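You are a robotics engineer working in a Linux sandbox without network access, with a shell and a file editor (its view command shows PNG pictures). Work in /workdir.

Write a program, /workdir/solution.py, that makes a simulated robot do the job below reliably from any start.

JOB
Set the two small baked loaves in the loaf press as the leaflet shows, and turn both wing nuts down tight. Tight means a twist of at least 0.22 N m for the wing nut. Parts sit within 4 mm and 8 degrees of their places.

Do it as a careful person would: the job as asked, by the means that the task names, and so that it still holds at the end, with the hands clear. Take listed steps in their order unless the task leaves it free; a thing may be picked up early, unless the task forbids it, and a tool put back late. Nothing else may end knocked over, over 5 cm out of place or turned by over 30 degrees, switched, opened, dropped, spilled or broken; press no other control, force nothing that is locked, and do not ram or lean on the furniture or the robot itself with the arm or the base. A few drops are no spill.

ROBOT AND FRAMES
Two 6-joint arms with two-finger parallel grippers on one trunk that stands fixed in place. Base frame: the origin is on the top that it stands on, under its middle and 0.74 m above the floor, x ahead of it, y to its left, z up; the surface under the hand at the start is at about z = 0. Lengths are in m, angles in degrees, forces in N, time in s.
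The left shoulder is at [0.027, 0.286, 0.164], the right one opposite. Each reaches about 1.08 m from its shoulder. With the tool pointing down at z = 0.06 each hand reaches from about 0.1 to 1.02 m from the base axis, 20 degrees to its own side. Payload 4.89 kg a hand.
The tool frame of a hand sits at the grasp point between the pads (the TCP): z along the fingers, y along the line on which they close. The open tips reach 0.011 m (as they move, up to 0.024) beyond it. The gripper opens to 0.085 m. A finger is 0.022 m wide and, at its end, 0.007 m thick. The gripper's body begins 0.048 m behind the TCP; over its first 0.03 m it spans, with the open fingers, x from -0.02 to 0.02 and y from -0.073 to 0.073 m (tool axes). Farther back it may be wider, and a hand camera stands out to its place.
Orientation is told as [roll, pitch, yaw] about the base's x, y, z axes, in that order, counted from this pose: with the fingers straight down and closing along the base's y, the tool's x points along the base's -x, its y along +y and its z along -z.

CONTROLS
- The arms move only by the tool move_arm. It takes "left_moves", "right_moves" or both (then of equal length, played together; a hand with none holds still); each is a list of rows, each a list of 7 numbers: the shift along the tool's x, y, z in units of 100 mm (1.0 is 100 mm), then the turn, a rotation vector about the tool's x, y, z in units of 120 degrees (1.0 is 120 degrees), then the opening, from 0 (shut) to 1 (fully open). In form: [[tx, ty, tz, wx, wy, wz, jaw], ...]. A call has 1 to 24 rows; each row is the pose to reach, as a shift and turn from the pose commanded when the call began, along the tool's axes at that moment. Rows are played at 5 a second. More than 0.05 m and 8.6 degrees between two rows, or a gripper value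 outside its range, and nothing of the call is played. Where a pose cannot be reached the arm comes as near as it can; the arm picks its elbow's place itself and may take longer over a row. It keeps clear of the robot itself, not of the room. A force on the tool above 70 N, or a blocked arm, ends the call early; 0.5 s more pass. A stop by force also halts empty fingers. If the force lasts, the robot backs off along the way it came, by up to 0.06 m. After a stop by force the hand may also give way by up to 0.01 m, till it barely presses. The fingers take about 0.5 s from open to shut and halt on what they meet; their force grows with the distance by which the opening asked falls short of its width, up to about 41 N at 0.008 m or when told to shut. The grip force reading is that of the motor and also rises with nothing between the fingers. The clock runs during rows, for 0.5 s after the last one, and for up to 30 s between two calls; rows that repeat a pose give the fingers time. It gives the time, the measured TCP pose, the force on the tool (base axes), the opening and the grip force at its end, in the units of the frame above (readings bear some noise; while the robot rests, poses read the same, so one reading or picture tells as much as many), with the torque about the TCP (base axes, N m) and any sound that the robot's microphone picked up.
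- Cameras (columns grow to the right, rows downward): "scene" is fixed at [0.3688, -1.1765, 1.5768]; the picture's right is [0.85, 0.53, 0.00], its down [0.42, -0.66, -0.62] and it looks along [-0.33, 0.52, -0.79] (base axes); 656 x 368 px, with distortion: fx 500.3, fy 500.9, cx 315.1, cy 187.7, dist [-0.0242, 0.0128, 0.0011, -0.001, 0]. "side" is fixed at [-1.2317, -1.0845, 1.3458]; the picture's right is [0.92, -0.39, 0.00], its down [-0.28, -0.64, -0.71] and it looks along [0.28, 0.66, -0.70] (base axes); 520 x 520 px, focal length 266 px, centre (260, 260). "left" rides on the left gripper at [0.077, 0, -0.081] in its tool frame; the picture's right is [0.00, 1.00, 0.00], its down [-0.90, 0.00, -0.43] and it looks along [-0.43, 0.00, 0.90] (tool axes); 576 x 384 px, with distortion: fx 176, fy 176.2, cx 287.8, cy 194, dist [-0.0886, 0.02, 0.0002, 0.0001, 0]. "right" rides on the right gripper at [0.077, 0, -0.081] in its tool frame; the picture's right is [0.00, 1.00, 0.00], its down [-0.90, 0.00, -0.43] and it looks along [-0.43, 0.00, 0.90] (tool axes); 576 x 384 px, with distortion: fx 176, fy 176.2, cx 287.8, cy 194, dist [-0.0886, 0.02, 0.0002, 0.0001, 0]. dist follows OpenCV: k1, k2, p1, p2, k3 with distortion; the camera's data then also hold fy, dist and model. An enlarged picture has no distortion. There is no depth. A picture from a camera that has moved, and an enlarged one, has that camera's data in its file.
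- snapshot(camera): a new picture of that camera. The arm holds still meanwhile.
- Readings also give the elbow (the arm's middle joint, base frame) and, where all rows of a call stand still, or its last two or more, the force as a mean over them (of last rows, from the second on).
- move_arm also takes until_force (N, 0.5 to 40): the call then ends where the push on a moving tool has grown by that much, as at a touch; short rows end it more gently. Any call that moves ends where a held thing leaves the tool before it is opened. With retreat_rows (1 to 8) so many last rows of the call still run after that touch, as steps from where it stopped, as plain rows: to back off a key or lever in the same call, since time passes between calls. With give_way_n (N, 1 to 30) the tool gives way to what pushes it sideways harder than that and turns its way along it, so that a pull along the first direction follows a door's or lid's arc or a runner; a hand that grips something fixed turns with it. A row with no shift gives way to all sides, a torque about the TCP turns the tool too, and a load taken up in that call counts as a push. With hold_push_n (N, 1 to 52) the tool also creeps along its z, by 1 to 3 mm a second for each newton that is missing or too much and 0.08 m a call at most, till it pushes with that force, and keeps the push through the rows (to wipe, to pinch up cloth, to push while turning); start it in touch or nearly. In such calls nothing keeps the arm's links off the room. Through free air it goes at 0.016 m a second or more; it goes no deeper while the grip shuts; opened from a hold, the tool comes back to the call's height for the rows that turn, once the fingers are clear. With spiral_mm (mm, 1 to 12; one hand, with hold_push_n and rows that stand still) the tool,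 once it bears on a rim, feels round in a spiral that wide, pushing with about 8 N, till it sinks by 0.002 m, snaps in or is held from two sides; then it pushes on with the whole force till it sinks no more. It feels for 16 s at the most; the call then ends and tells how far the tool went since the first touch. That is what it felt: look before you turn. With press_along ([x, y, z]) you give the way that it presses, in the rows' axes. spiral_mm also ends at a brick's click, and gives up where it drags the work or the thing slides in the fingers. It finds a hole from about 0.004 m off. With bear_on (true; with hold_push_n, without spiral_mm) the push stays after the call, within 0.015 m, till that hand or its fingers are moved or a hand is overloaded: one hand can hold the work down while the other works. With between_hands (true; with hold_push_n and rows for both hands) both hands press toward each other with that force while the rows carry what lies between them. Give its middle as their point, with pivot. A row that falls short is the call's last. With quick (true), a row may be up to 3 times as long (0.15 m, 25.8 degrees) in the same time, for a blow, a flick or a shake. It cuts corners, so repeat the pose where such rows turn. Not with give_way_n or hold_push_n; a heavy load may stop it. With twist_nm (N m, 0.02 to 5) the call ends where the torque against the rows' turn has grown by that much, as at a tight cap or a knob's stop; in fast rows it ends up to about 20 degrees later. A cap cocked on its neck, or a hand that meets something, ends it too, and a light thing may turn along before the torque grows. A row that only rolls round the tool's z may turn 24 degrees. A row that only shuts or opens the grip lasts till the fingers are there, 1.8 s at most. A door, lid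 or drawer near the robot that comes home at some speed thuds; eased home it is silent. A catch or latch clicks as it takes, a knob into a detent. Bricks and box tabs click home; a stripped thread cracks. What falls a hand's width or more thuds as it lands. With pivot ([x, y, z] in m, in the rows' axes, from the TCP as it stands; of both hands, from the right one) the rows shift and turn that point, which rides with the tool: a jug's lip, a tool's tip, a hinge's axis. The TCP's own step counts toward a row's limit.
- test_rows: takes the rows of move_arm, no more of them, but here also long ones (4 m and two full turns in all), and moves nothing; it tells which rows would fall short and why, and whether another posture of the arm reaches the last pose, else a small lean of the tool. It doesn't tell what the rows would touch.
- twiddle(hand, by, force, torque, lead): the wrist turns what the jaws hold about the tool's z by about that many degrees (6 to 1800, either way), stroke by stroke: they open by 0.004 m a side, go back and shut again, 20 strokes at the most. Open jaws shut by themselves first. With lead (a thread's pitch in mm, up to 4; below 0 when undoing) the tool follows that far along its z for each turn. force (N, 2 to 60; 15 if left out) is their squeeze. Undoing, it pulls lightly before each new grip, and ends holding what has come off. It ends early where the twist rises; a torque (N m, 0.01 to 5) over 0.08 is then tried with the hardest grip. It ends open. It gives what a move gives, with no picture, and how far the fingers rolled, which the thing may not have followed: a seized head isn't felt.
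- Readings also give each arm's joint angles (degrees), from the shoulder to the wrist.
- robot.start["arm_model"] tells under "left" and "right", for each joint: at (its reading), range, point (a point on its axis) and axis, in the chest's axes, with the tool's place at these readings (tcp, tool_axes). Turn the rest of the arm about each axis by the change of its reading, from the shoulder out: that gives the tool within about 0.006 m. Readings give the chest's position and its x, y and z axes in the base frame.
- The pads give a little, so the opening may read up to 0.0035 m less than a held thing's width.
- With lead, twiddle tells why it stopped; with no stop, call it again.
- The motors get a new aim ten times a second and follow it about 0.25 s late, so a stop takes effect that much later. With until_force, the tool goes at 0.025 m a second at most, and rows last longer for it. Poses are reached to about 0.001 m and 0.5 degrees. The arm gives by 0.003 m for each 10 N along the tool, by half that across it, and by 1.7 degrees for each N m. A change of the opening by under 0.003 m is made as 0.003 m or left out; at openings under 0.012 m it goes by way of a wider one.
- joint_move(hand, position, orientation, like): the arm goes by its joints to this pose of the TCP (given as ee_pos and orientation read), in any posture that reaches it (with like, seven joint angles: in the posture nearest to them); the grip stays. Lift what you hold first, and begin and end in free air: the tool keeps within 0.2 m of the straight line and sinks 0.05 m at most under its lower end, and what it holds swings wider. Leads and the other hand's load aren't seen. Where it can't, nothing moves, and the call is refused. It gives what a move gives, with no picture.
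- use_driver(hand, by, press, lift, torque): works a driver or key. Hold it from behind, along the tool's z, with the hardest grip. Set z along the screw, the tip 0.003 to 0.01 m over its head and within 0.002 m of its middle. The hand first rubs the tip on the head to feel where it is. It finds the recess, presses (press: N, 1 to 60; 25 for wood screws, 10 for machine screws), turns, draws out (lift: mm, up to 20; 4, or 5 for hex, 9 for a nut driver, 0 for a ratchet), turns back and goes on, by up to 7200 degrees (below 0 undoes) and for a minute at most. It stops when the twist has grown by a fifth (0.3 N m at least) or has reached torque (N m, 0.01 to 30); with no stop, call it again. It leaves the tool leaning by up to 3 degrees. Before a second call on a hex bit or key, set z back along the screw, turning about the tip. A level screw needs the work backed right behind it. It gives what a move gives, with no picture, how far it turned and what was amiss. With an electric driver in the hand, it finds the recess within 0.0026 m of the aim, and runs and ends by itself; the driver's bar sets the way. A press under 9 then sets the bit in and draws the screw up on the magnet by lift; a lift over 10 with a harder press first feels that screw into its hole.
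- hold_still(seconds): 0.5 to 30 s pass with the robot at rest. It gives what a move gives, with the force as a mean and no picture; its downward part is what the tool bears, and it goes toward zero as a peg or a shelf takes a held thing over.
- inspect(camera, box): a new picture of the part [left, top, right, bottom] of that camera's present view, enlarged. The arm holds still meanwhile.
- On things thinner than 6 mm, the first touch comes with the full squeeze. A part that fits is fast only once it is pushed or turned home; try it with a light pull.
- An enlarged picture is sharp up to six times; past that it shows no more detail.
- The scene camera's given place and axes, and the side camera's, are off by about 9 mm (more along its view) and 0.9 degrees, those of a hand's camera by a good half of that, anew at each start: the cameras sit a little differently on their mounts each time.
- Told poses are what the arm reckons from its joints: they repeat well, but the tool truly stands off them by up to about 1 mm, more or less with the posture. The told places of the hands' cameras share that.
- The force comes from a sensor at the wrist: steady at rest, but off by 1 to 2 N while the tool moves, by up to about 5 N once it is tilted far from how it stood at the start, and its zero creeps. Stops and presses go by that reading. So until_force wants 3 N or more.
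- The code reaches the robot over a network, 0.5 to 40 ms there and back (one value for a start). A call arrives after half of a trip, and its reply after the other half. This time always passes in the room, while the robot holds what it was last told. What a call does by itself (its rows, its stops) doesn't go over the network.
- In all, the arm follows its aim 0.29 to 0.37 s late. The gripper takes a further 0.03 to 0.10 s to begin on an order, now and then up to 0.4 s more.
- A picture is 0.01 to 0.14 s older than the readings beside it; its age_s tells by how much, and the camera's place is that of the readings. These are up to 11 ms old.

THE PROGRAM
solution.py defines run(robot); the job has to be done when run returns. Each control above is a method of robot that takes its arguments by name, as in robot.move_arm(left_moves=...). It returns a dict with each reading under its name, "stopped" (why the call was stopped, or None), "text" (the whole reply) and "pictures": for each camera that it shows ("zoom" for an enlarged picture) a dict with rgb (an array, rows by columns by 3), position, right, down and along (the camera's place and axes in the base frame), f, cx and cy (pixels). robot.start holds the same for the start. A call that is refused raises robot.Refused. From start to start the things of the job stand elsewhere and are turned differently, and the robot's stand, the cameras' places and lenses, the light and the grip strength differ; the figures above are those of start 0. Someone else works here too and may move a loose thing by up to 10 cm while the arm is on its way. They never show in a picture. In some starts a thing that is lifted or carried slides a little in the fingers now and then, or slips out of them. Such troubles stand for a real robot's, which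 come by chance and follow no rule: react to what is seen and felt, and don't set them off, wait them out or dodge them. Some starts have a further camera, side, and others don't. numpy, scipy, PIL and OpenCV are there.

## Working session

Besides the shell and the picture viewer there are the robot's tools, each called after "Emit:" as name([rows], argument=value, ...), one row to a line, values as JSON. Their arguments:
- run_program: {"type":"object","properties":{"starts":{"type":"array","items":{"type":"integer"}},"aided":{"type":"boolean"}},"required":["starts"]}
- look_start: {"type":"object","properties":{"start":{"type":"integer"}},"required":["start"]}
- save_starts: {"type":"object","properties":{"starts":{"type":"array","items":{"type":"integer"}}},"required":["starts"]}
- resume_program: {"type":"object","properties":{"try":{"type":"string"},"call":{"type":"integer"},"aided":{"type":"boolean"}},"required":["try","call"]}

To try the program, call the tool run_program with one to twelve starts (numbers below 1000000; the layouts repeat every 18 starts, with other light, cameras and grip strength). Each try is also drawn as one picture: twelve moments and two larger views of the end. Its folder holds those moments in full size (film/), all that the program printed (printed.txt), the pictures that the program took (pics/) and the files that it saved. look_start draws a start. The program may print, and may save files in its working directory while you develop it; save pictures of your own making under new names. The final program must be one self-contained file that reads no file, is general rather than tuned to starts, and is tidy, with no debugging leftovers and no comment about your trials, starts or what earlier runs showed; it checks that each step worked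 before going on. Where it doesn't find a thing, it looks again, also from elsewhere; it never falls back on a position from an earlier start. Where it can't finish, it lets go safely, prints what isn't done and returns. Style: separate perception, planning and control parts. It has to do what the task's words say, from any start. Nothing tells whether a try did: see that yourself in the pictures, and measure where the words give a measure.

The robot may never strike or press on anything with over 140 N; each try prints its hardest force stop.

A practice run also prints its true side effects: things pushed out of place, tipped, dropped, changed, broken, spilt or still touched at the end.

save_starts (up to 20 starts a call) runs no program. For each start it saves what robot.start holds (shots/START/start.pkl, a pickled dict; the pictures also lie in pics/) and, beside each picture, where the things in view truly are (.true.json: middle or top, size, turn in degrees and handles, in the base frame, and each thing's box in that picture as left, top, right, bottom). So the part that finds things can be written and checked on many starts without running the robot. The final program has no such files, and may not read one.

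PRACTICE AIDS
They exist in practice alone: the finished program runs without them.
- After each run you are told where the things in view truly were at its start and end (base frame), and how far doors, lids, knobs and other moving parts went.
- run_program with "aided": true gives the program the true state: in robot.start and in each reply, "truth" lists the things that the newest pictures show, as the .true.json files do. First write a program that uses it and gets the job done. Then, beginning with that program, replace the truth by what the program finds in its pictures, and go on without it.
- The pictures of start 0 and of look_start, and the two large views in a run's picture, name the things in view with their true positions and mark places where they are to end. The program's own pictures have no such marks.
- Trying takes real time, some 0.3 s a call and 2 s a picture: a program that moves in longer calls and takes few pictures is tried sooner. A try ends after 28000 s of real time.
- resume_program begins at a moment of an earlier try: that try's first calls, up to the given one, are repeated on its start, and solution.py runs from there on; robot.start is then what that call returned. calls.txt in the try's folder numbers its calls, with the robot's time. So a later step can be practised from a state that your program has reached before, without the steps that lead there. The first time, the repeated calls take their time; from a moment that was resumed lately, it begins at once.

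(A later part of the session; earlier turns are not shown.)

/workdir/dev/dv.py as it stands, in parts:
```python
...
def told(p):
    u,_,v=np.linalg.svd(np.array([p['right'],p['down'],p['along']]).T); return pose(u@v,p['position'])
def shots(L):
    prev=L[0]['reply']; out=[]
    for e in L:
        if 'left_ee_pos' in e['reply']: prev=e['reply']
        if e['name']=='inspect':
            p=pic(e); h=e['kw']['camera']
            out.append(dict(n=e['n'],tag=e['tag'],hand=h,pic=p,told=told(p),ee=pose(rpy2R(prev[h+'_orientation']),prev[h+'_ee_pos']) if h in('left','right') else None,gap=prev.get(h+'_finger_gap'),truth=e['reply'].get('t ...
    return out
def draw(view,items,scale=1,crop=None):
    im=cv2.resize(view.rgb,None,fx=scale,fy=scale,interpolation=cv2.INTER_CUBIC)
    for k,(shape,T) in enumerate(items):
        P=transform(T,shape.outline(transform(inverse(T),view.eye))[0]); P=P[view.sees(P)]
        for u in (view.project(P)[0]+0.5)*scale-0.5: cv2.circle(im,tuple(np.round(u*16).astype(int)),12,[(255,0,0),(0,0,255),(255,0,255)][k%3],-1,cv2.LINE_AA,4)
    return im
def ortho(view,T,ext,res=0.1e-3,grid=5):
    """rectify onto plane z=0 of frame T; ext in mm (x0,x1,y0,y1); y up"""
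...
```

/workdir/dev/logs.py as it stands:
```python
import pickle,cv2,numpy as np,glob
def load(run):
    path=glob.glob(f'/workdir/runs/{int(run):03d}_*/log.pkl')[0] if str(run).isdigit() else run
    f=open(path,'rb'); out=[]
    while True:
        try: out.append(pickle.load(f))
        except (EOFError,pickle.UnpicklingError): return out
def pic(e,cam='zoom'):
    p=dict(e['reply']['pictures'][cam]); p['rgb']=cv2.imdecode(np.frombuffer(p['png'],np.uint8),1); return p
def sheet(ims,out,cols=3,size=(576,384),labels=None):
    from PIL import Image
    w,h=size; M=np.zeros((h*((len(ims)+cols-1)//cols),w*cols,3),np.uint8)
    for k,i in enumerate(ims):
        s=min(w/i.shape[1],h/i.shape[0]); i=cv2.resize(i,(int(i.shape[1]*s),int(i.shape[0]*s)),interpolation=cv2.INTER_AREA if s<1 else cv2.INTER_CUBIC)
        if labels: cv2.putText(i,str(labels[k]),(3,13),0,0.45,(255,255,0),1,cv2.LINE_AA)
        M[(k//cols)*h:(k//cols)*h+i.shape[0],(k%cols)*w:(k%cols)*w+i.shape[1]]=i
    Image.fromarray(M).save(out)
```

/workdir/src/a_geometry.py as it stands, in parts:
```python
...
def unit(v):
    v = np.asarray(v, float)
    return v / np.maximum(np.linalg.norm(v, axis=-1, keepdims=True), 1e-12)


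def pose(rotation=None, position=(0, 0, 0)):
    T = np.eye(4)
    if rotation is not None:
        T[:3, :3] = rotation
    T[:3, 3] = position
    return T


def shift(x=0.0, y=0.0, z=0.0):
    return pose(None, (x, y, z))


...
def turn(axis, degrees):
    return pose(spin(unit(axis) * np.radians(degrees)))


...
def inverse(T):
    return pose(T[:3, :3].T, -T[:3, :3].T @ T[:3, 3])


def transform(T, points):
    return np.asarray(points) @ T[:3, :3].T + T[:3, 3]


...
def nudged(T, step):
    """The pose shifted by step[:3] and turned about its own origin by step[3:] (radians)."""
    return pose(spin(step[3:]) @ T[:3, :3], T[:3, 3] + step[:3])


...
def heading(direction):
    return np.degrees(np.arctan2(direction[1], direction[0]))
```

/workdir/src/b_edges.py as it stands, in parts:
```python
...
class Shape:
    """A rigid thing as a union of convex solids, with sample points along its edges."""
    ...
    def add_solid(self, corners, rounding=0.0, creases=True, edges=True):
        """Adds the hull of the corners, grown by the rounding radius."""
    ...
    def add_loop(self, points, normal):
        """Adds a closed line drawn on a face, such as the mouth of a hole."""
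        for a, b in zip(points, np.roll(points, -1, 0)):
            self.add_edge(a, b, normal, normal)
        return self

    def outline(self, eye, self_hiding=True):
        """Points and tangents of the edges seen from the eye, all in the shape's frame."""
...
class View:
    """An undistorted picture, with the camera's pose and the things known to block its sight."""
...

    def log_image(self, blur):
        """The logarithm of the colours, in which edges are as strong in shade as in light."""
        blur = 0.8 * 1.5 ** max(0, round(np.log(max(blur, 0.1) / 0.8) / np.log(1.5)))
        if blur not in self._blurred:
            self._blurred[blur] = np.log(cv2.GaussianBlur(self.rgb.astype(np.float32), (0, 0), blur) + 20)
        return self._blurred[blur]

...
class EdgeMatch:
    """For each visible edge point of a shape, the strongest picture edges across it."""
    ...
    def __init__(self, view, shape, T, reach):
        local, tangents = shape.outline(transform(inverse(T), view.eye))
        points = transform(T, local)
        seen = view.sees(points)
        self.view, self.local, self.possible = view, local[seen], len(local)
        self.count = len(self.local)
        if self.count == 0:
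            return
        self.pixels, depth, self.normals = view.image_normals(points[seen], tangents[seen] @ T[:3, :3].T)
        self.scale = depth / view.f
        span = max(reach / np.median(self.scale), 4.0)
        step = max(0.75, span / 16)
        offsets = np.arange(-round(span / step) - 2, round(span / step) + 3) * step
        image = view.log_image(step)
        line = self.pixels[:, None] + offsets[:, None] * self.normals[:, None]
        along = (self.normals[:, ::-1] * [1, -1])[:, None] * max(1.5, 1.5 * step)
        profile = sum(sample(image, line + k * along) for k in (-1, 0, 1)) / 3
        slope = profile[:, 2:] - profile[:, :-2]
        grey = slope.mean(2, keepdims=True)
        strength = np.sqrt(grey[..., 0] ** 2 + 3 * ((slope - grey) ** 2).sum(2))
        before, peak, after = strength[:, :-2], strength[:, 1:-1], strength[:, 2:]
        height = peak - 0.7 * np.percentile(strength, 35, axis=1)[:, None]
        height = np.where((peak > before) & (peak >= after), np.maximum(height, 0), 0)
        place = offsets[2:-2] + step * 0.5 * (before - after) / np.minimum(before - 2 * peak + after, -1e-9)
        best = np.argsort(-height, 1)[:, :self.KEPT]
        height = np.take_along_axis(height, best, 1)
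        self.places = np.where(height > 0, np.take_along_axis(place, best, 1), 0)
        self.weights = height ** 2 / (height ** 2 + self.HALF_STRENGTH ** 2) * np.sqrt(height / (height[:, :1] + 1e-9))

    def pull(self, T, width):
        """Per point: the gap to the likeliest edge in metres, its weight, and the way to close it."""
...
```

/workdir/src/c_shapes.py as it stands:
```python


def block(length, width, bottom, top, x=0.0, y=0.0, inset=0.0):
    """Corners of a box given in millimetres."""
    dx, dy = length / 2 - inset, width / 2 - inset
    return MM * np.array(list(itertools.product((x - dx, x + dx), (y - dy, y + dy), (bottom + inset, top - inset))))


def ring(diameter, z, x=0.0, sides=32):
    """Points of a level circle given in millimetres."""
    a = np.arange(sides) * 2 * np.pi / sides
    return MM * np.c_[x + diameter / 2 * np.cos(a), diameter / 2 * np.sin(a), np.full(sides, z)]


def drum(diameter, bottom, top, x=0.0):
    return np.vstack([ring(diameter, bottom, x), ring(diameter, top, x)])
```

View /tmp/a.png

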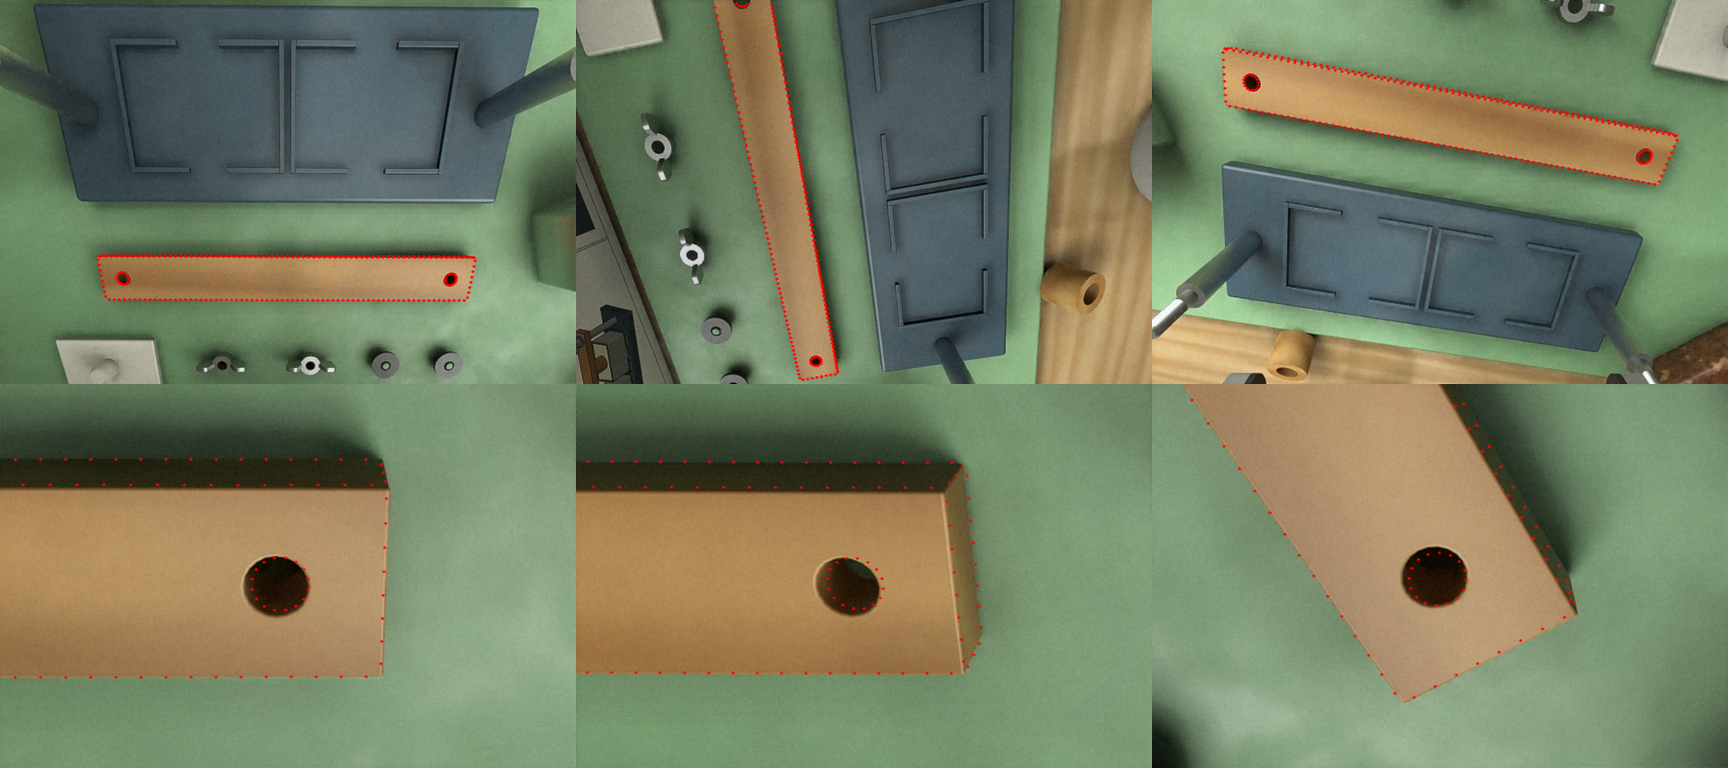

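```bash
cd /workdir; cat >> dev/dv.py <<'E'
_t=np.radians(25.5)
MOUNT0=pose(np.array([[0,1,0],[-np.cos(_t),0,-np.sin(_t)],[-np.sin(_t),0,np.cos(_t)]]).T,[0.077,0,-0.081])
def camof(s,c,mode='ee'):
    C=s['told']
    if mode=='ee': C=pose(C[:3,:3]@MOUNT0[:3,:3].T,s['ee'][:3,3])@MOUNT0
    return C@nudged(np.eye(4),c)
def viewof(s,c,mode='ee',off=-0.5):
    return View(s['pic']['rgb'],s['pic']['f'],(s['pic']['cx']+off,s['pic']['cy']+off),camof(s,c,mode))
def adjust(items,c,free_cam=True,mode='ee',widths=(2,1,.6,.4,.3,.3),off=-0.5,fscale=False):
    """items: dict(make,dims,free,T,hold(6 sigmas),shots)"""
    from scipy.spatial import cKDTree
    c=c.copy(); extra=np.zeros(3)
    for width in widths:
        n=9+sum(6+len(i['free']) for i in items); N=np.zeros((n,n)); b=np.zeros(n); k=9; res=[]
        N[:6,:6]+=np.eye(6)*(1 if free_cam else 1e18); N[6:9,6:9]+=np.eye(3)*(1e-3 if fscale else 1e18)
        for it in items:
            sh=it['make'](**it['dims']); pert=[it['make'](**{**it['dims'],f:it['dims'][f]+0.02}) for f in it['free']]; T=it['T']; m_=6+len(pert); rr=[]
            for s in it['shots']:
                v=viewof(s,c,mode,off); v.centre=v.centre+extra[:2]; v.f*=1+extra[2]; v.blockers=it.get('block',lambda s:[])(s)
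                m=EdgeMatch(v,sh,T,(2.5*width+.5)*MM)
                if not m.count: continue
                P,g,w,way,sc=m.pull(T,width*MM); C=v.camera; J=np.zeros((len(g),n))
                J[:,:6]=np.c_[-way@C[:3,:3],-np.cross(P-C[:3,3],way)@C[:3,:3]]
                J[:,6:8]=m.normals*m.scale[:,None]; J[:,8]=((m.pixels-v.centre)*m.normals).sum(1)*m.scale
                J[:,k:k+6]=np.c_[way,np.cross(P-T[:3,3],way)]
                for j,ps in enumerate(pert):
                    Q=ps.outline(transform(inverse(T),v.eye))[0]; d,ix=cKDTree(Q).query(m.local)
                    D=(Q[ix]-m.local)/0.02; D[d>0.1e-3]=0; J[:,k+6+j]=((D@T[:3,:3].T)*way).sum(1)
                N+=J.T*w@J*1e7; b+=J.T*w@g*1e7; rr.append(sc.mean())
            res.append(np.round(rr,2))
            N[k:k+6,k:k+6]+=np.diag(1/np.square(it.get('hold',[.01,.01,.01,1e-6,1e-6,.1]))); N[k+6:k+m_,k+6:k+m_]+=np.eye(m_-6)*1; k+=m_
        x=np.linalg.solve(N,b); c+=x[:6]; extra+=x[6:9]; k=9
        for it in items:
            it['T']=nudged(it['T'],x[k:k+6])
            for j,f in enumerate(it['free']): it['dims'][f]+=float(x[k+6+j])
            k+=6+len(it['free'])
    print('cam',c[:3]*1e3,np.degrees(c[3:]),extra)
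    for it,r in zip(items,res): print(it['make'].__name__,it['T'][:3,3]*1e3,round(heading(it['T'][:3,0]),2),{k:round(v,2) for k,v in it['dims'].items()},r)
    return c
E
cat > /tmp/c.py <<'E'
exec(open('/workdir/dev/dv.py').read())
A=shots(load(4)); tg=lambda *t:[s for s in A if s['tag'] in t]
def bar(h,d,L,W,H,r):
    s=Shape(4*MM).add_solid(block(L,W,0,H,inset=r),r*MM)
    for x in(-h,h): s.add_loop(ring(d,H,x,16),EZ)
    return s
def slab(L,W,H,r): return Shape(4*MM).add_solid(block(L,W,0,H,inset=r),r*MM,creases=False)
c=np.r_[np.array([.76,-2.08,3.8])*MM,np.radians([-.25,.3,-.15])]
for mode,fs in(('told',False),('ee',True),('ee',False)):
    items=[dict(make=bar,dims=dict(h=125,d=10,L=284,W=32,H=14,r=.4),free=['h','d','L','W'],T=pose(turn(EZ,-90)[:3,:3],[0.297,-0.005,0.012]),shots=tg('cal','hole')),
       dict(make=slab,dims=dict(L=290,W=100,H=12,r=2),free=['L','W','H','r'],T=pose(turn(EZ,-90)[:3,:3],[0.195,-0.005,0.012]),shots=tg('cal','post','ridge'))]
    cc=adjust(items,c,mode=mode,fscale=fs)
np.save('/tmp/c7.npy',cc)
TB=items[1]['T']; np.save('/tmp/TB.npy',TB)
v=viewof(tg('cal')[3],cc)
ims=[ortho(v,TB@shift(z=.016),(-140,10,-50,50),0.17e-3,10)]
for s in tg('stud')+tg('post')[:1]:
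    v=viewof(s,cc); o=transform(TB,[-.125,0,0]); d=unit((v.eye-o)*[1,1,0]); F=pose(np.c_[EZ,np.cross(d,EZ),d],o)
    ims.append(ortho(v,F,(75,145,-20,20),0.08e-3,5) if s['tag']=='stud' else ortho(v,F,(0,145,-40,40),0.17e-3,10))
sheet(ims,'/tmp/a.png',2,(890,590))
E
python3 /tmp/c.py
```

```text
cam [ 1.0005 -2.1633  4.5821] [-0.1502  0.2241 -0.1493] [-0.  0.  0.]
bar [297.2232  -4.4835  12.4613] -89.98 {'h': 125.08, 'd': 9.09, 'L': 284.45, 'W': 32.18, 'H': 14, 'r': 0.4} [0.68 0.66 0.69 0.89 0.75 0.93 0.82 0.73 0.87 0.89 0.78 0.86 0.69 0.71 0.74 0.78 0.71 0.36 0.76]
slab [194.9728  -4.5523  15.5299] -90.04 {'L': 289.63, 'W': 99.41, 'H': 14.31, 'r': 1.45} [0.68 0.77 0.73 0.73 0.79 0.75 0.78 0.76 0.76 0.81 0.83 0.74 0.77 0.78 0.87 0.8  0.6  0.58]
cam [ 0.8226 -1.8353  4.0688] [-0.1892  0.2318 -0.171 ] [-0.1888  0.2522 -0.0004]
bar [296.8547  -5.679   12.127 ] -89.96 {'h': 125.16, 'd': 9.1, 'L': 284.61, 'W': 32.18, 'H': 14, 'r': 0.4} [0.72 0.66 0.65 0.88 0.75 0.94 0.82 0.76 0.81 0.92 0.78 0.9  0.72 0.76 0.73 0.49 0.72 0.35 0.75]
slab [194.5201  -5.7865  14.823 ] -90.01 {'L': 289.97, 'W': 99.49, 'H': 14.58, 'r': 1.61} [0.77 0.81 0.76 0.72 0.79 0.75 0.76 0.82 0.75 0.81 0.82 0.79 0.76 0.73 0.87 0.71 0.64 0.75]
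cam [ 0.8897 -1.9405  4.0146] [-0.1725  0.2428 -0.1733] [-0.  0. -0.]
bar [296.8648  -5.6793  12.0571] -89.96 {'h': 125.18, 'd': 9.1, 'L': 284.67, 'W': 32.19, 'H': 14, 'r': 0.4} [0.72 0.67 0.66 0.88 0.75 0.94 0.81 0.76 0.81 0.92 0.78 0.89 0.72 0.76 0.76 0.58 0.71 0.34 0.76]
slab [194.4962  -5.7926  14.8376] -90.0 {'L': 290.03, 'W': 99.53, 'H': 14.38, 'r': 1.46} [0.77 0.81 0.76 0.72 0.79 0.75 0.76 0.83 0.74 0.81 0.82 0.78 0.75 0.74 0.88 0.81 0.64 0.64]
```

View /tmp/a.png

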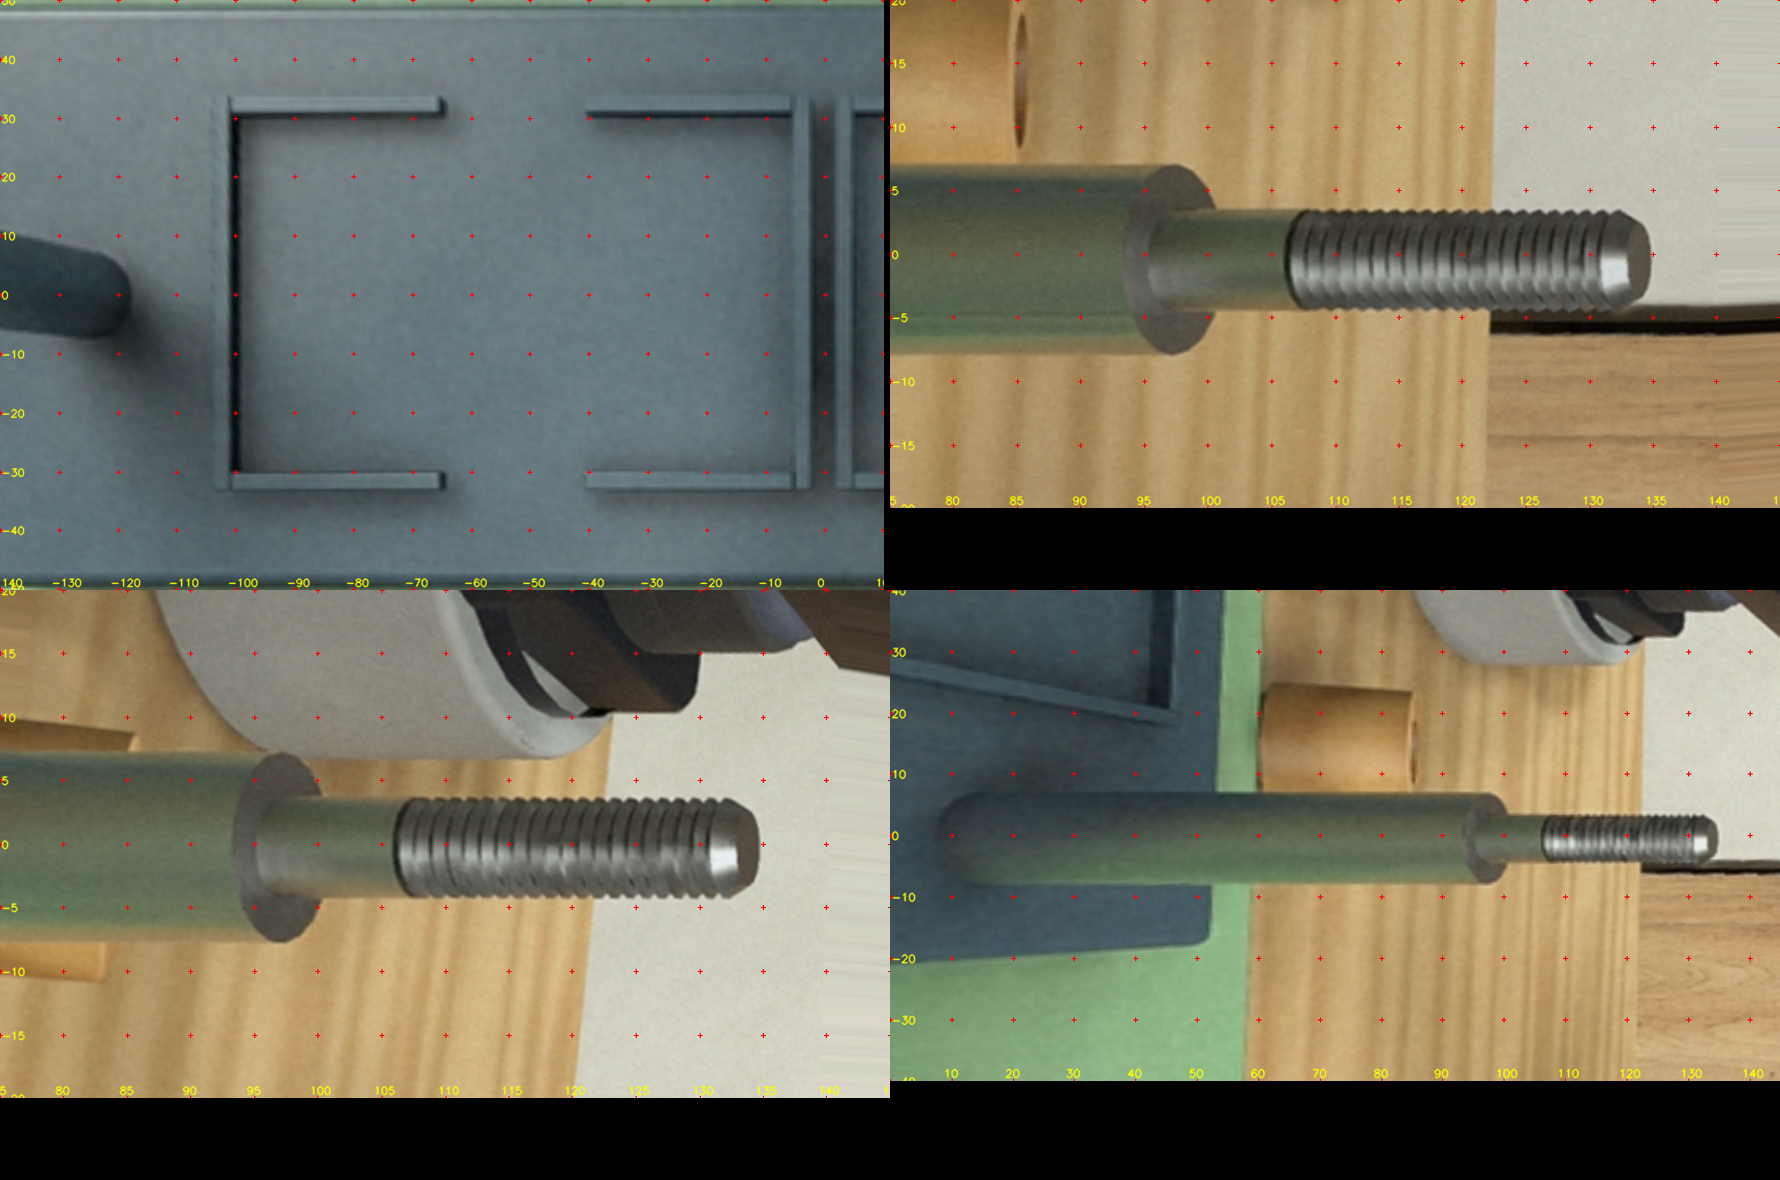

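```bash
cd /workdir; cat > /tmp/c.py <<'E'
exec(open('/workdir/dev/dv.py').read())
A=shots(load(4)); tg=lambda *t:[s for s in A if s['tag'] in t]
c=np.load('/tmp/c7.npy')
ims=[]
for t in('nut','plate','mould','loaf'):
    ims+=[tg(t)[k]['pic']['rgb'] for k in (0,2,3,4)]
sheet(ims,'/tmp/a.png',4,(480,320))
A3=[]
import json
from PIL import Image
def v3(n):
    p=json.load(open(f'/workdir/runs/003_start10/pics/{n:03d}_zoom.json')); return View(np.array(Image.open(f'/workdir/runs/003_start10/pics/{n:03d}_zoom.png').convert('RGB')),p['f'],(p['cx']-.5,p['cy']-.5),told(p))
ims=[ortho(v3(16),pose(turn(EZ,163)[:3,:3],[.459,.047,.022]),(-28,28,-18,18),.07e-3,5)]
v=viewof(tg('nut')[0],c); ims.append(ortho(v,pose(turn(EZ,-90)[:3,:3],[.3698,.0143,.024]),(-28,28,-18,18),.07e-3,5))
v=viewof(tg('nut')[3],c); ims.append(ortho(v,pose(np.c_[EY,EZ,EX],[.3698-.002,.0143,.012]),(-28,28,-8,28),.07e-3,5))
v=viewof(tg('hole')[0],c); ims.append(ortho(v,pose(turn(EZ,90)[:3,:3],[.2968,-.0057,.026]),(95,151,-18,18),.07e-3,5))
sheet(ims,'/tmp/b.png',2,(800,515))
E
python3 /tmp/c.py
```

```text
(no output)
```

View /tmp/a.png

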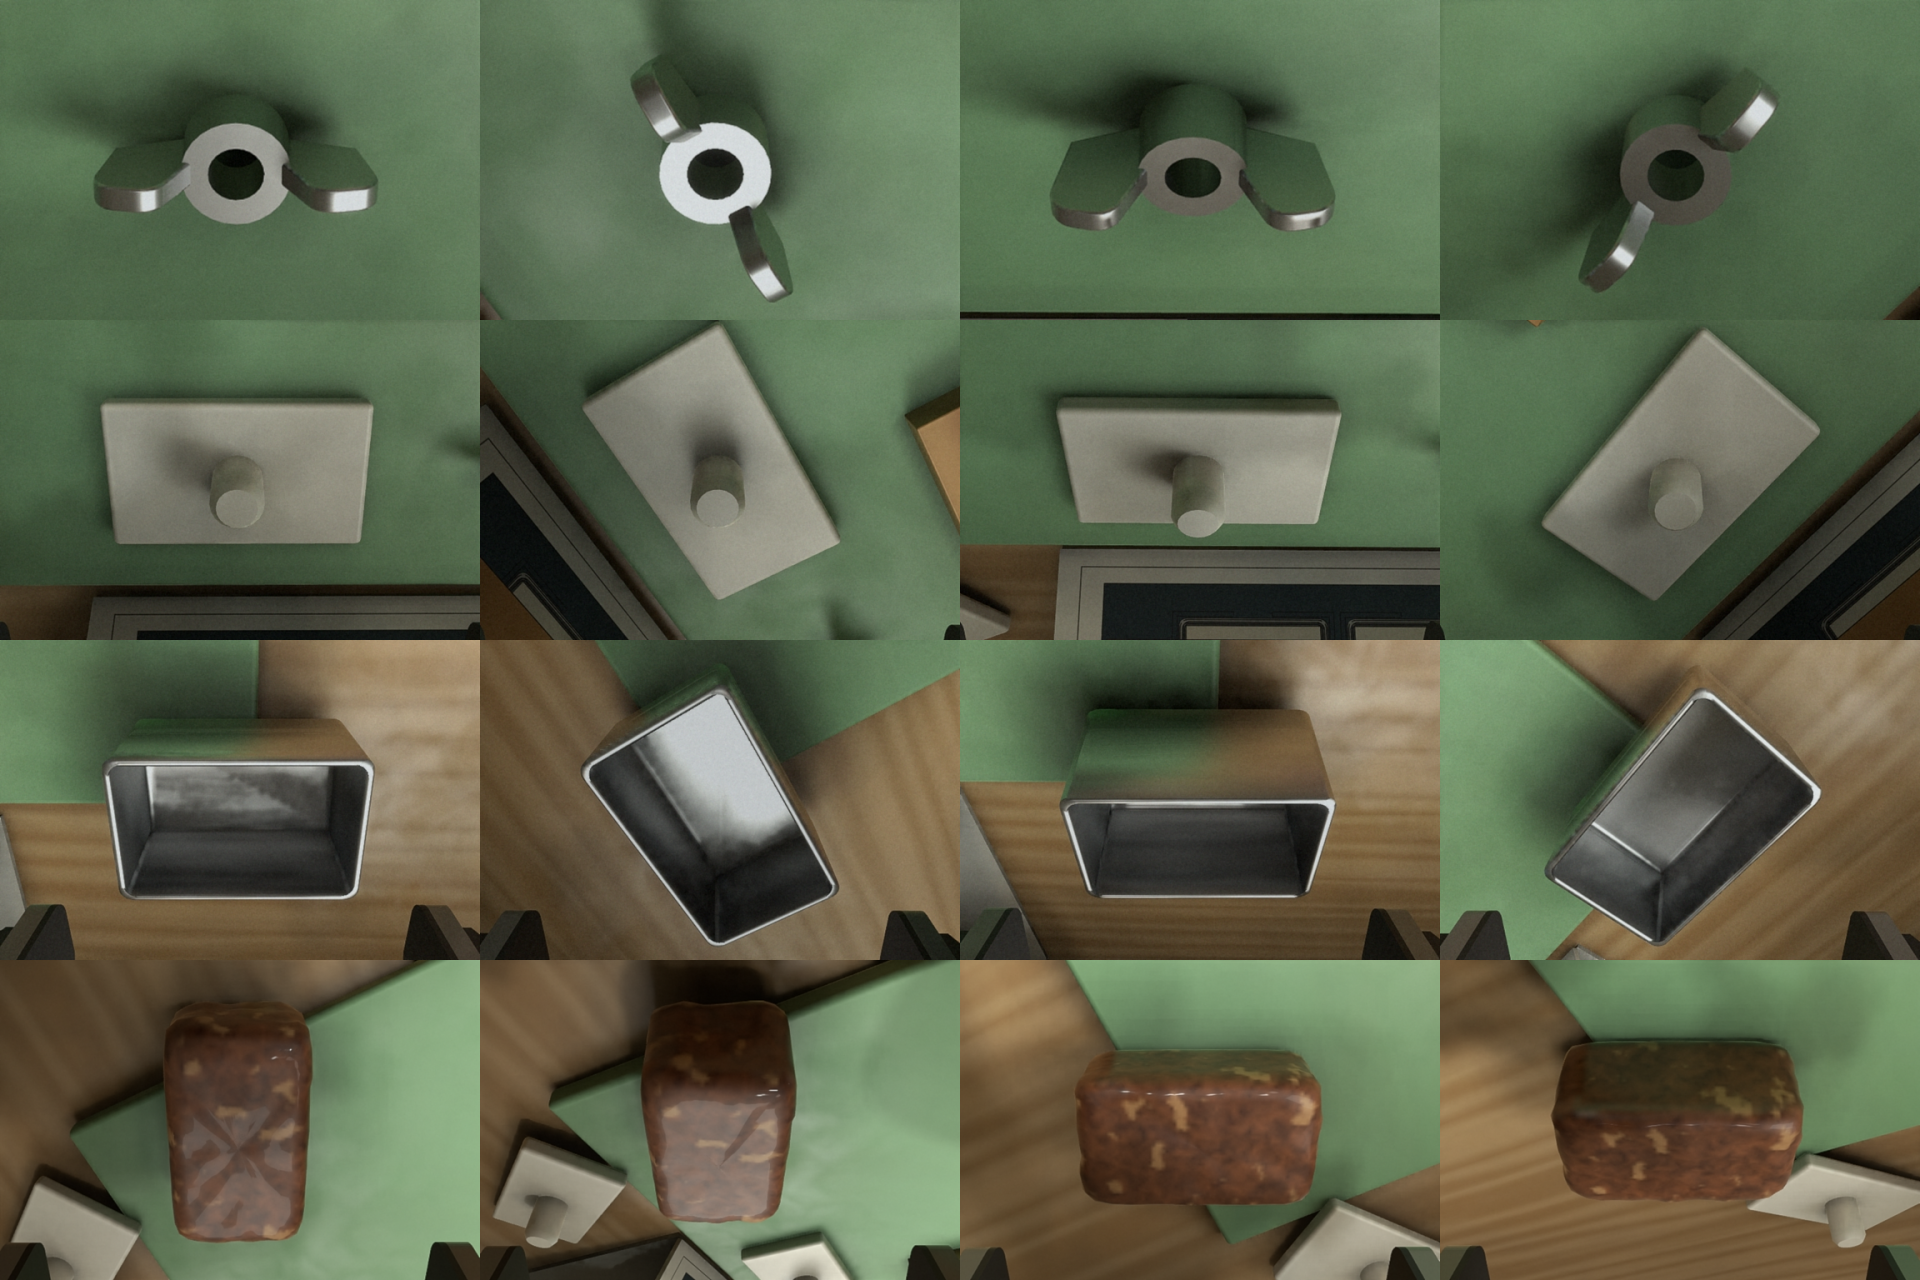

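View /tmp/b.png

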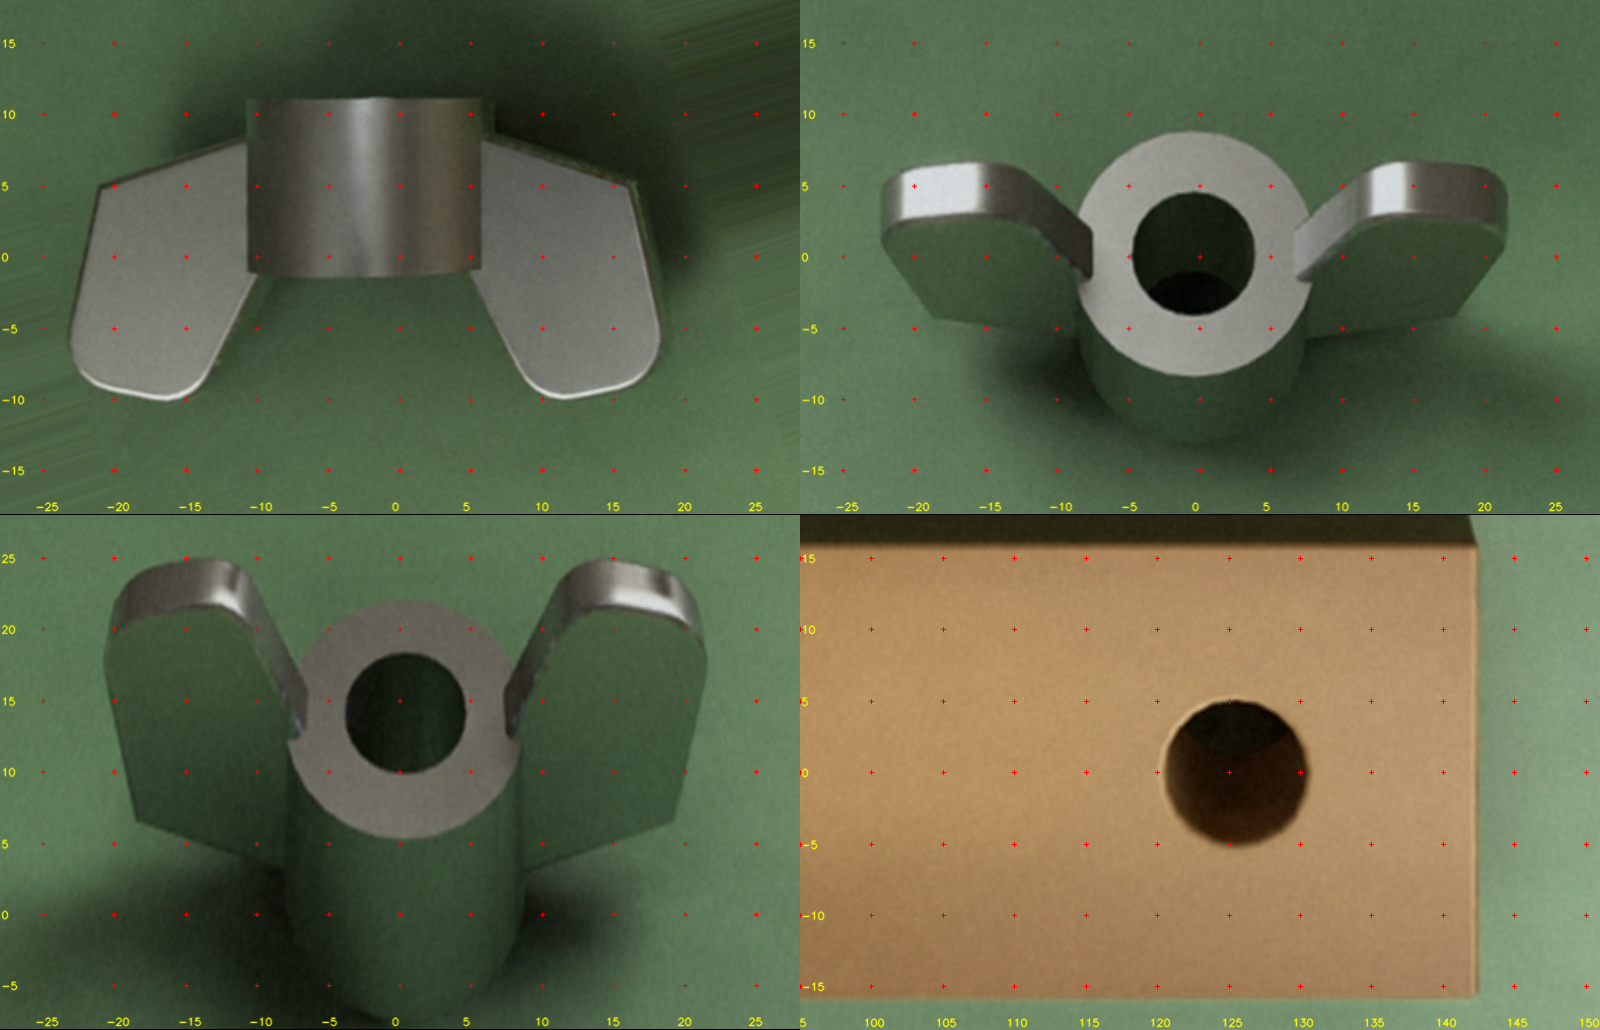

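```bash
cd /workdir; python3 - <<'E'
p='src/b_edges.py'; s=open(p).read()
s=s.replace('''    def log_image(self, blur):
        """The logarithm of the colours, in which edges are as strong in shade as in light."""
''','''    def blurred(self, blur):
''').replace("np.log(cv2.GaussianBlur(self.rgb.astype(np.float32), (0, 0), blur) + 20)","cv2.GaussianBlur(self.rgb.astype(np.float32), (0, 0), blur) + 15")
s=s.replace("image = view.log_image(step)","image = view.blurred(step)")
s=s.replace("        slope = profile[:, 2:] - profile[:, :-2]\n","        slope = (profile[:, 2:] - profile[:, :-2]) / profile.mean(1, keepdims=True)\n")
open(p,'w').write(s)
E
cat >> src/c_shapes.py <<'E'


def rounded_oblong(length, width, radius, z):
    """Points of a level rectangle with round corners given in millimetres."""
    return MM * np.array([(sx * (length / 2 - radius) + radius * np.cos(a), sy * (width / 2 - radius) + radius * np.sin(a), z)
                          for k, (sx, sy) in enumerate(((1, 1), (-1, 1), (-1, -1), (1, -1)))
                          for a in np.radians(90 * k + np.array([0, 30, 60, 90]))])
E
cat > /tmp/c.py <<'E'
exec(open('/workdir/dev/dv.py').read())
A=shots(load(4)); tg=lambda *t:[s for s in A if s['tag'] in t]
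def bar(h,d,L,W,H,r):
    s=Shape(4*MM).add_solid(block(L,W,0,H,inset=r),r*MM)
    for x in(-h,h): s.add_loop(ring(d,H,x,16),EZ)
    return s
def base(L,W,H,r,h,dp,zs,ds,zt,dt,zc,rl,rw,rc,rh):
    s=Shape(4*MM).add_solid(block(L,W,0,H,inset=r),r*MM,creases=False)
    for x in(-h,h):
        s.add_solid(drum(dp,H,zs,x)).add_solid(np.vstack([drum(ds,zs,zc,x),ring(dt,zt,x)]))
    for x in(-rc,rc):
        for sx in(-1,1):
            s.add_solid(block(3,rw+6,H-1,rh,x+sx*(rl/2+1.5)))
            for sy in(-1,1): s.add_solid(block(35,3,H-1,rh,x+sx*(rl/2-17.5),sy*(rw/2+1.5)))
    return s
def mould(L,W,H,rc,li,wi):
    return Shape(3*MM).add_solid(np.vstack([rounded_oblong(L,W,rc,0),rounded_oblong(L,W,rc,H)])).add_loop(rounded_oblong(li,wi,2,H),EZ)
def plate(L,W,H,r,d,zc,dt,zt): return Shape(3*MM).add_solid(block(L,W,0,H,inset=r),r*MM,creases=False).add_solid(np.vstack([drum(d,H,zc),ring(dt,zt)]))
def tube(D,d,H): return Shape(2*MM).add_solid(drum(D,0,H)).add_loop(ring(d,H,0,24),EZ)
def nut(D,d,H,t):
    s=tube(D,d,H)
    w=[(7,2.6),(18.7,6.2),(21,16.8),(20.6,18.8),(19,20.2),(14,21.1),(12,20.2),(7,11.8)]
    for sx in(-1,1): s.add_solid(MM*np.array([(sx*x,y,z) for x,z in w for y in(-t/2,t/2)]))
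    return s
def loaf(L,W,H,r): return Shape(3*MM).add_solid(block(L,W,0,H,inset=r),r*MM,creases=False)
c=np.load('/tmp/c7.npy'); P=lambda yaw,*p:pose(turn(EZ,yaw)[:3,:3],np.array(p)+[-.0002,-.0007,0])
hz=[.01,.01,1e-6,1e-6,1e-6,.1]
items=[dict(make=bar,dims=dict(h=125,d=10,L=284,W=32,H=14,r=.4),free=['h','d','L','W'],T=P(-90,0.297,-0.005,0.012),shots=tg('cal','hole')),
 dict(make=base,dims=dict(L=290,W=100,H=16,r=1.5,h=125,dp=15,zs=100,ds=7.8,zt=136.5,dt=5.5,zc=134.5,rl=95,rw=61,rc=53,rh=19),free='L W H h dp zs ds zt dt rl rw rc rh'.split(),hold=hz,T=P(-90,0.195,-0.005,0.012),shots=tg('cal','post','ridge','stud')),
 dict(make=mould,dims=dict(L=92,W=58,H=54,rc=4,li=87,wi=53),free='L W H rc li wi'.split(),hold=hz,T=P(90,.406,.327,.012),shots=tg('mould')),
 dict(make=plate,dims=dict(L=83,W=49,H=5,r=1,d=15,zc=24,dt=11,zt=29),free='L W H r d zc dt zt'.split(),hold=hz,T=P(90,.373,-.16,.012),shots=tg('plate')),
 dict(make=tube,dims=dict(D=24,d=9,H=4),free='D d H'.split(),hold=hz,T=P(90,.37,.08,.02),shots=tg('washer')),
 dict(make=tube,dims=dict(D=32,d=17,H=30),free='D d H'.split(),hold=hz,T=P(90,.152,.334,.012),shots=tg('spacer')),
 dict(make=nut,dims=dict(D=17,d=8.6,H=12,t=3.6),free='D d H t'.split(),hold=hz,T=P(90,.37,.015,.012),shots=tg('nut')),
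 ]
cc=adjust(items,c); np.save('/tmp/c7.npy',cc)
ims=[]
for i,k in((1,16),(1,15),(1,3),(2,2),(2,3),(3,3),(4,3),(5,1),(6,2)):
    it=items[i]; ims.append(draw(viewof(it['shots'][k],cc),[(it['make'](**it['dims']),it['T'])]))
sheet(ims,'/tmp/a.png')
it=dict(make=loaf,dims=dict(L=82,W=48,H=40,r=6),free=[],T=P(64,.35,-.326,.012),shots=tg('loaf'))
cr=adjust([it],np.zeros(6),widths=(6,4,3,2,1,1,.6)); it['free']=['r','L','W']; adjust([it],cr,widths=(1,1,.6))
E
python3 /tmp/c.py
```

```text
cam [ 0.6726 -2.1916  4.2877] [-0.1993  0.2772 -0.168 ] [ 0.  0. -0.]
bar [296.8758  -5.6424  11.6853] -89.96 {'h': 125.19, 'd': 9.71, 'L': 284.5, 'W': 31.88, 'H': 14, 'r': 0.4} [0.71 0.68 0.67 0.89 0.75 0.94 0.83 0.75 0.79 0.94 0.78 0.92 0.74 0.78 0.84 0.66 0.78 0.37 0.8 ]
base [194.4155  -5.7351  12.0011] -89.95 {'L': 289.9, 'W': 99.3, 'H': 17.21, 'r': 1.5, 'h': 125.3, 'dp': 14.83, 'zs': 99.86, 'ds': 7.73, 'zt': 136.38, 'dt': 5.9, 'zc': 134.5, 'rl': 94.19, 'rw': 60.22, 'rc': 52.04, 'rh': 18.71} [0.52 0.51 0.51 0.54 0.58 0.52 0.53 0.51 0.54 0.49 0.53 0.47 0.54 0.52 0.69 0.54 0.38 0.73 0.46 0.27]
mould [405.9036 326.8026  11.9999] 90.31 {'L': 89.49, 'W': 56.31, 'H': 53.91, 'rc': 1.34, 'li': 88.5, 'wi': 54.05} [0.56 0.39 0.42 0.48 0.38]
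plate [ 373.0248 -160.49     12.    ] 90.04 {'L': 82.33, 'W': 47.57, 'H': 7.43, 'r': -0.15, 'd': 15.96, 'zc': 25.12, 'dt': 12.17, 'zt': 28.91} [0.56 0.52 0.54 0.74 0.61]
tube [369.7438  79.5811  20.0002] 85.98 {'D': 24.09, 'd': 5.92, 'H': 4.29} [0.77 0.79 0.68 0.71 0.81]
tube [152.1897 333.2702  11.9999] 79.58 {'D': 31.86, 'd': 17.3, 'H': 29.97} [0.19 0.83]
nut [369.8475  14.5371  12.0001] 89.96 {'D': 17.11, 'd': 8.7, 'H': 11.98, 't': 3.71} [0.7  0.63 0.69 0.69 0.66]
cam [-1.8236 -1.7236 -6.2958] [ 0.4696  0.6325 -0.2256] [-0. -0.  0.]
loaf [ 349.9729 -326.1478   11.702 ] 64.35 {'L': 82, 'W': 48, 'H': 40, 'r': 6} [0.78 0.7  0.75 0.8  0.69]
cam [ 1.7767 -3.1857 -4.0077] [ 0.0177 -0.4742 -0.2548] [-0. -0.  0.]
loaf [ 349.8306 -326.215    11.8969] 64.03 {'L': 80.17, 'W': 46.72, 'H': 40, 'r': 5.07} [0.77 0.74 0.78 0.78 0.71]
```

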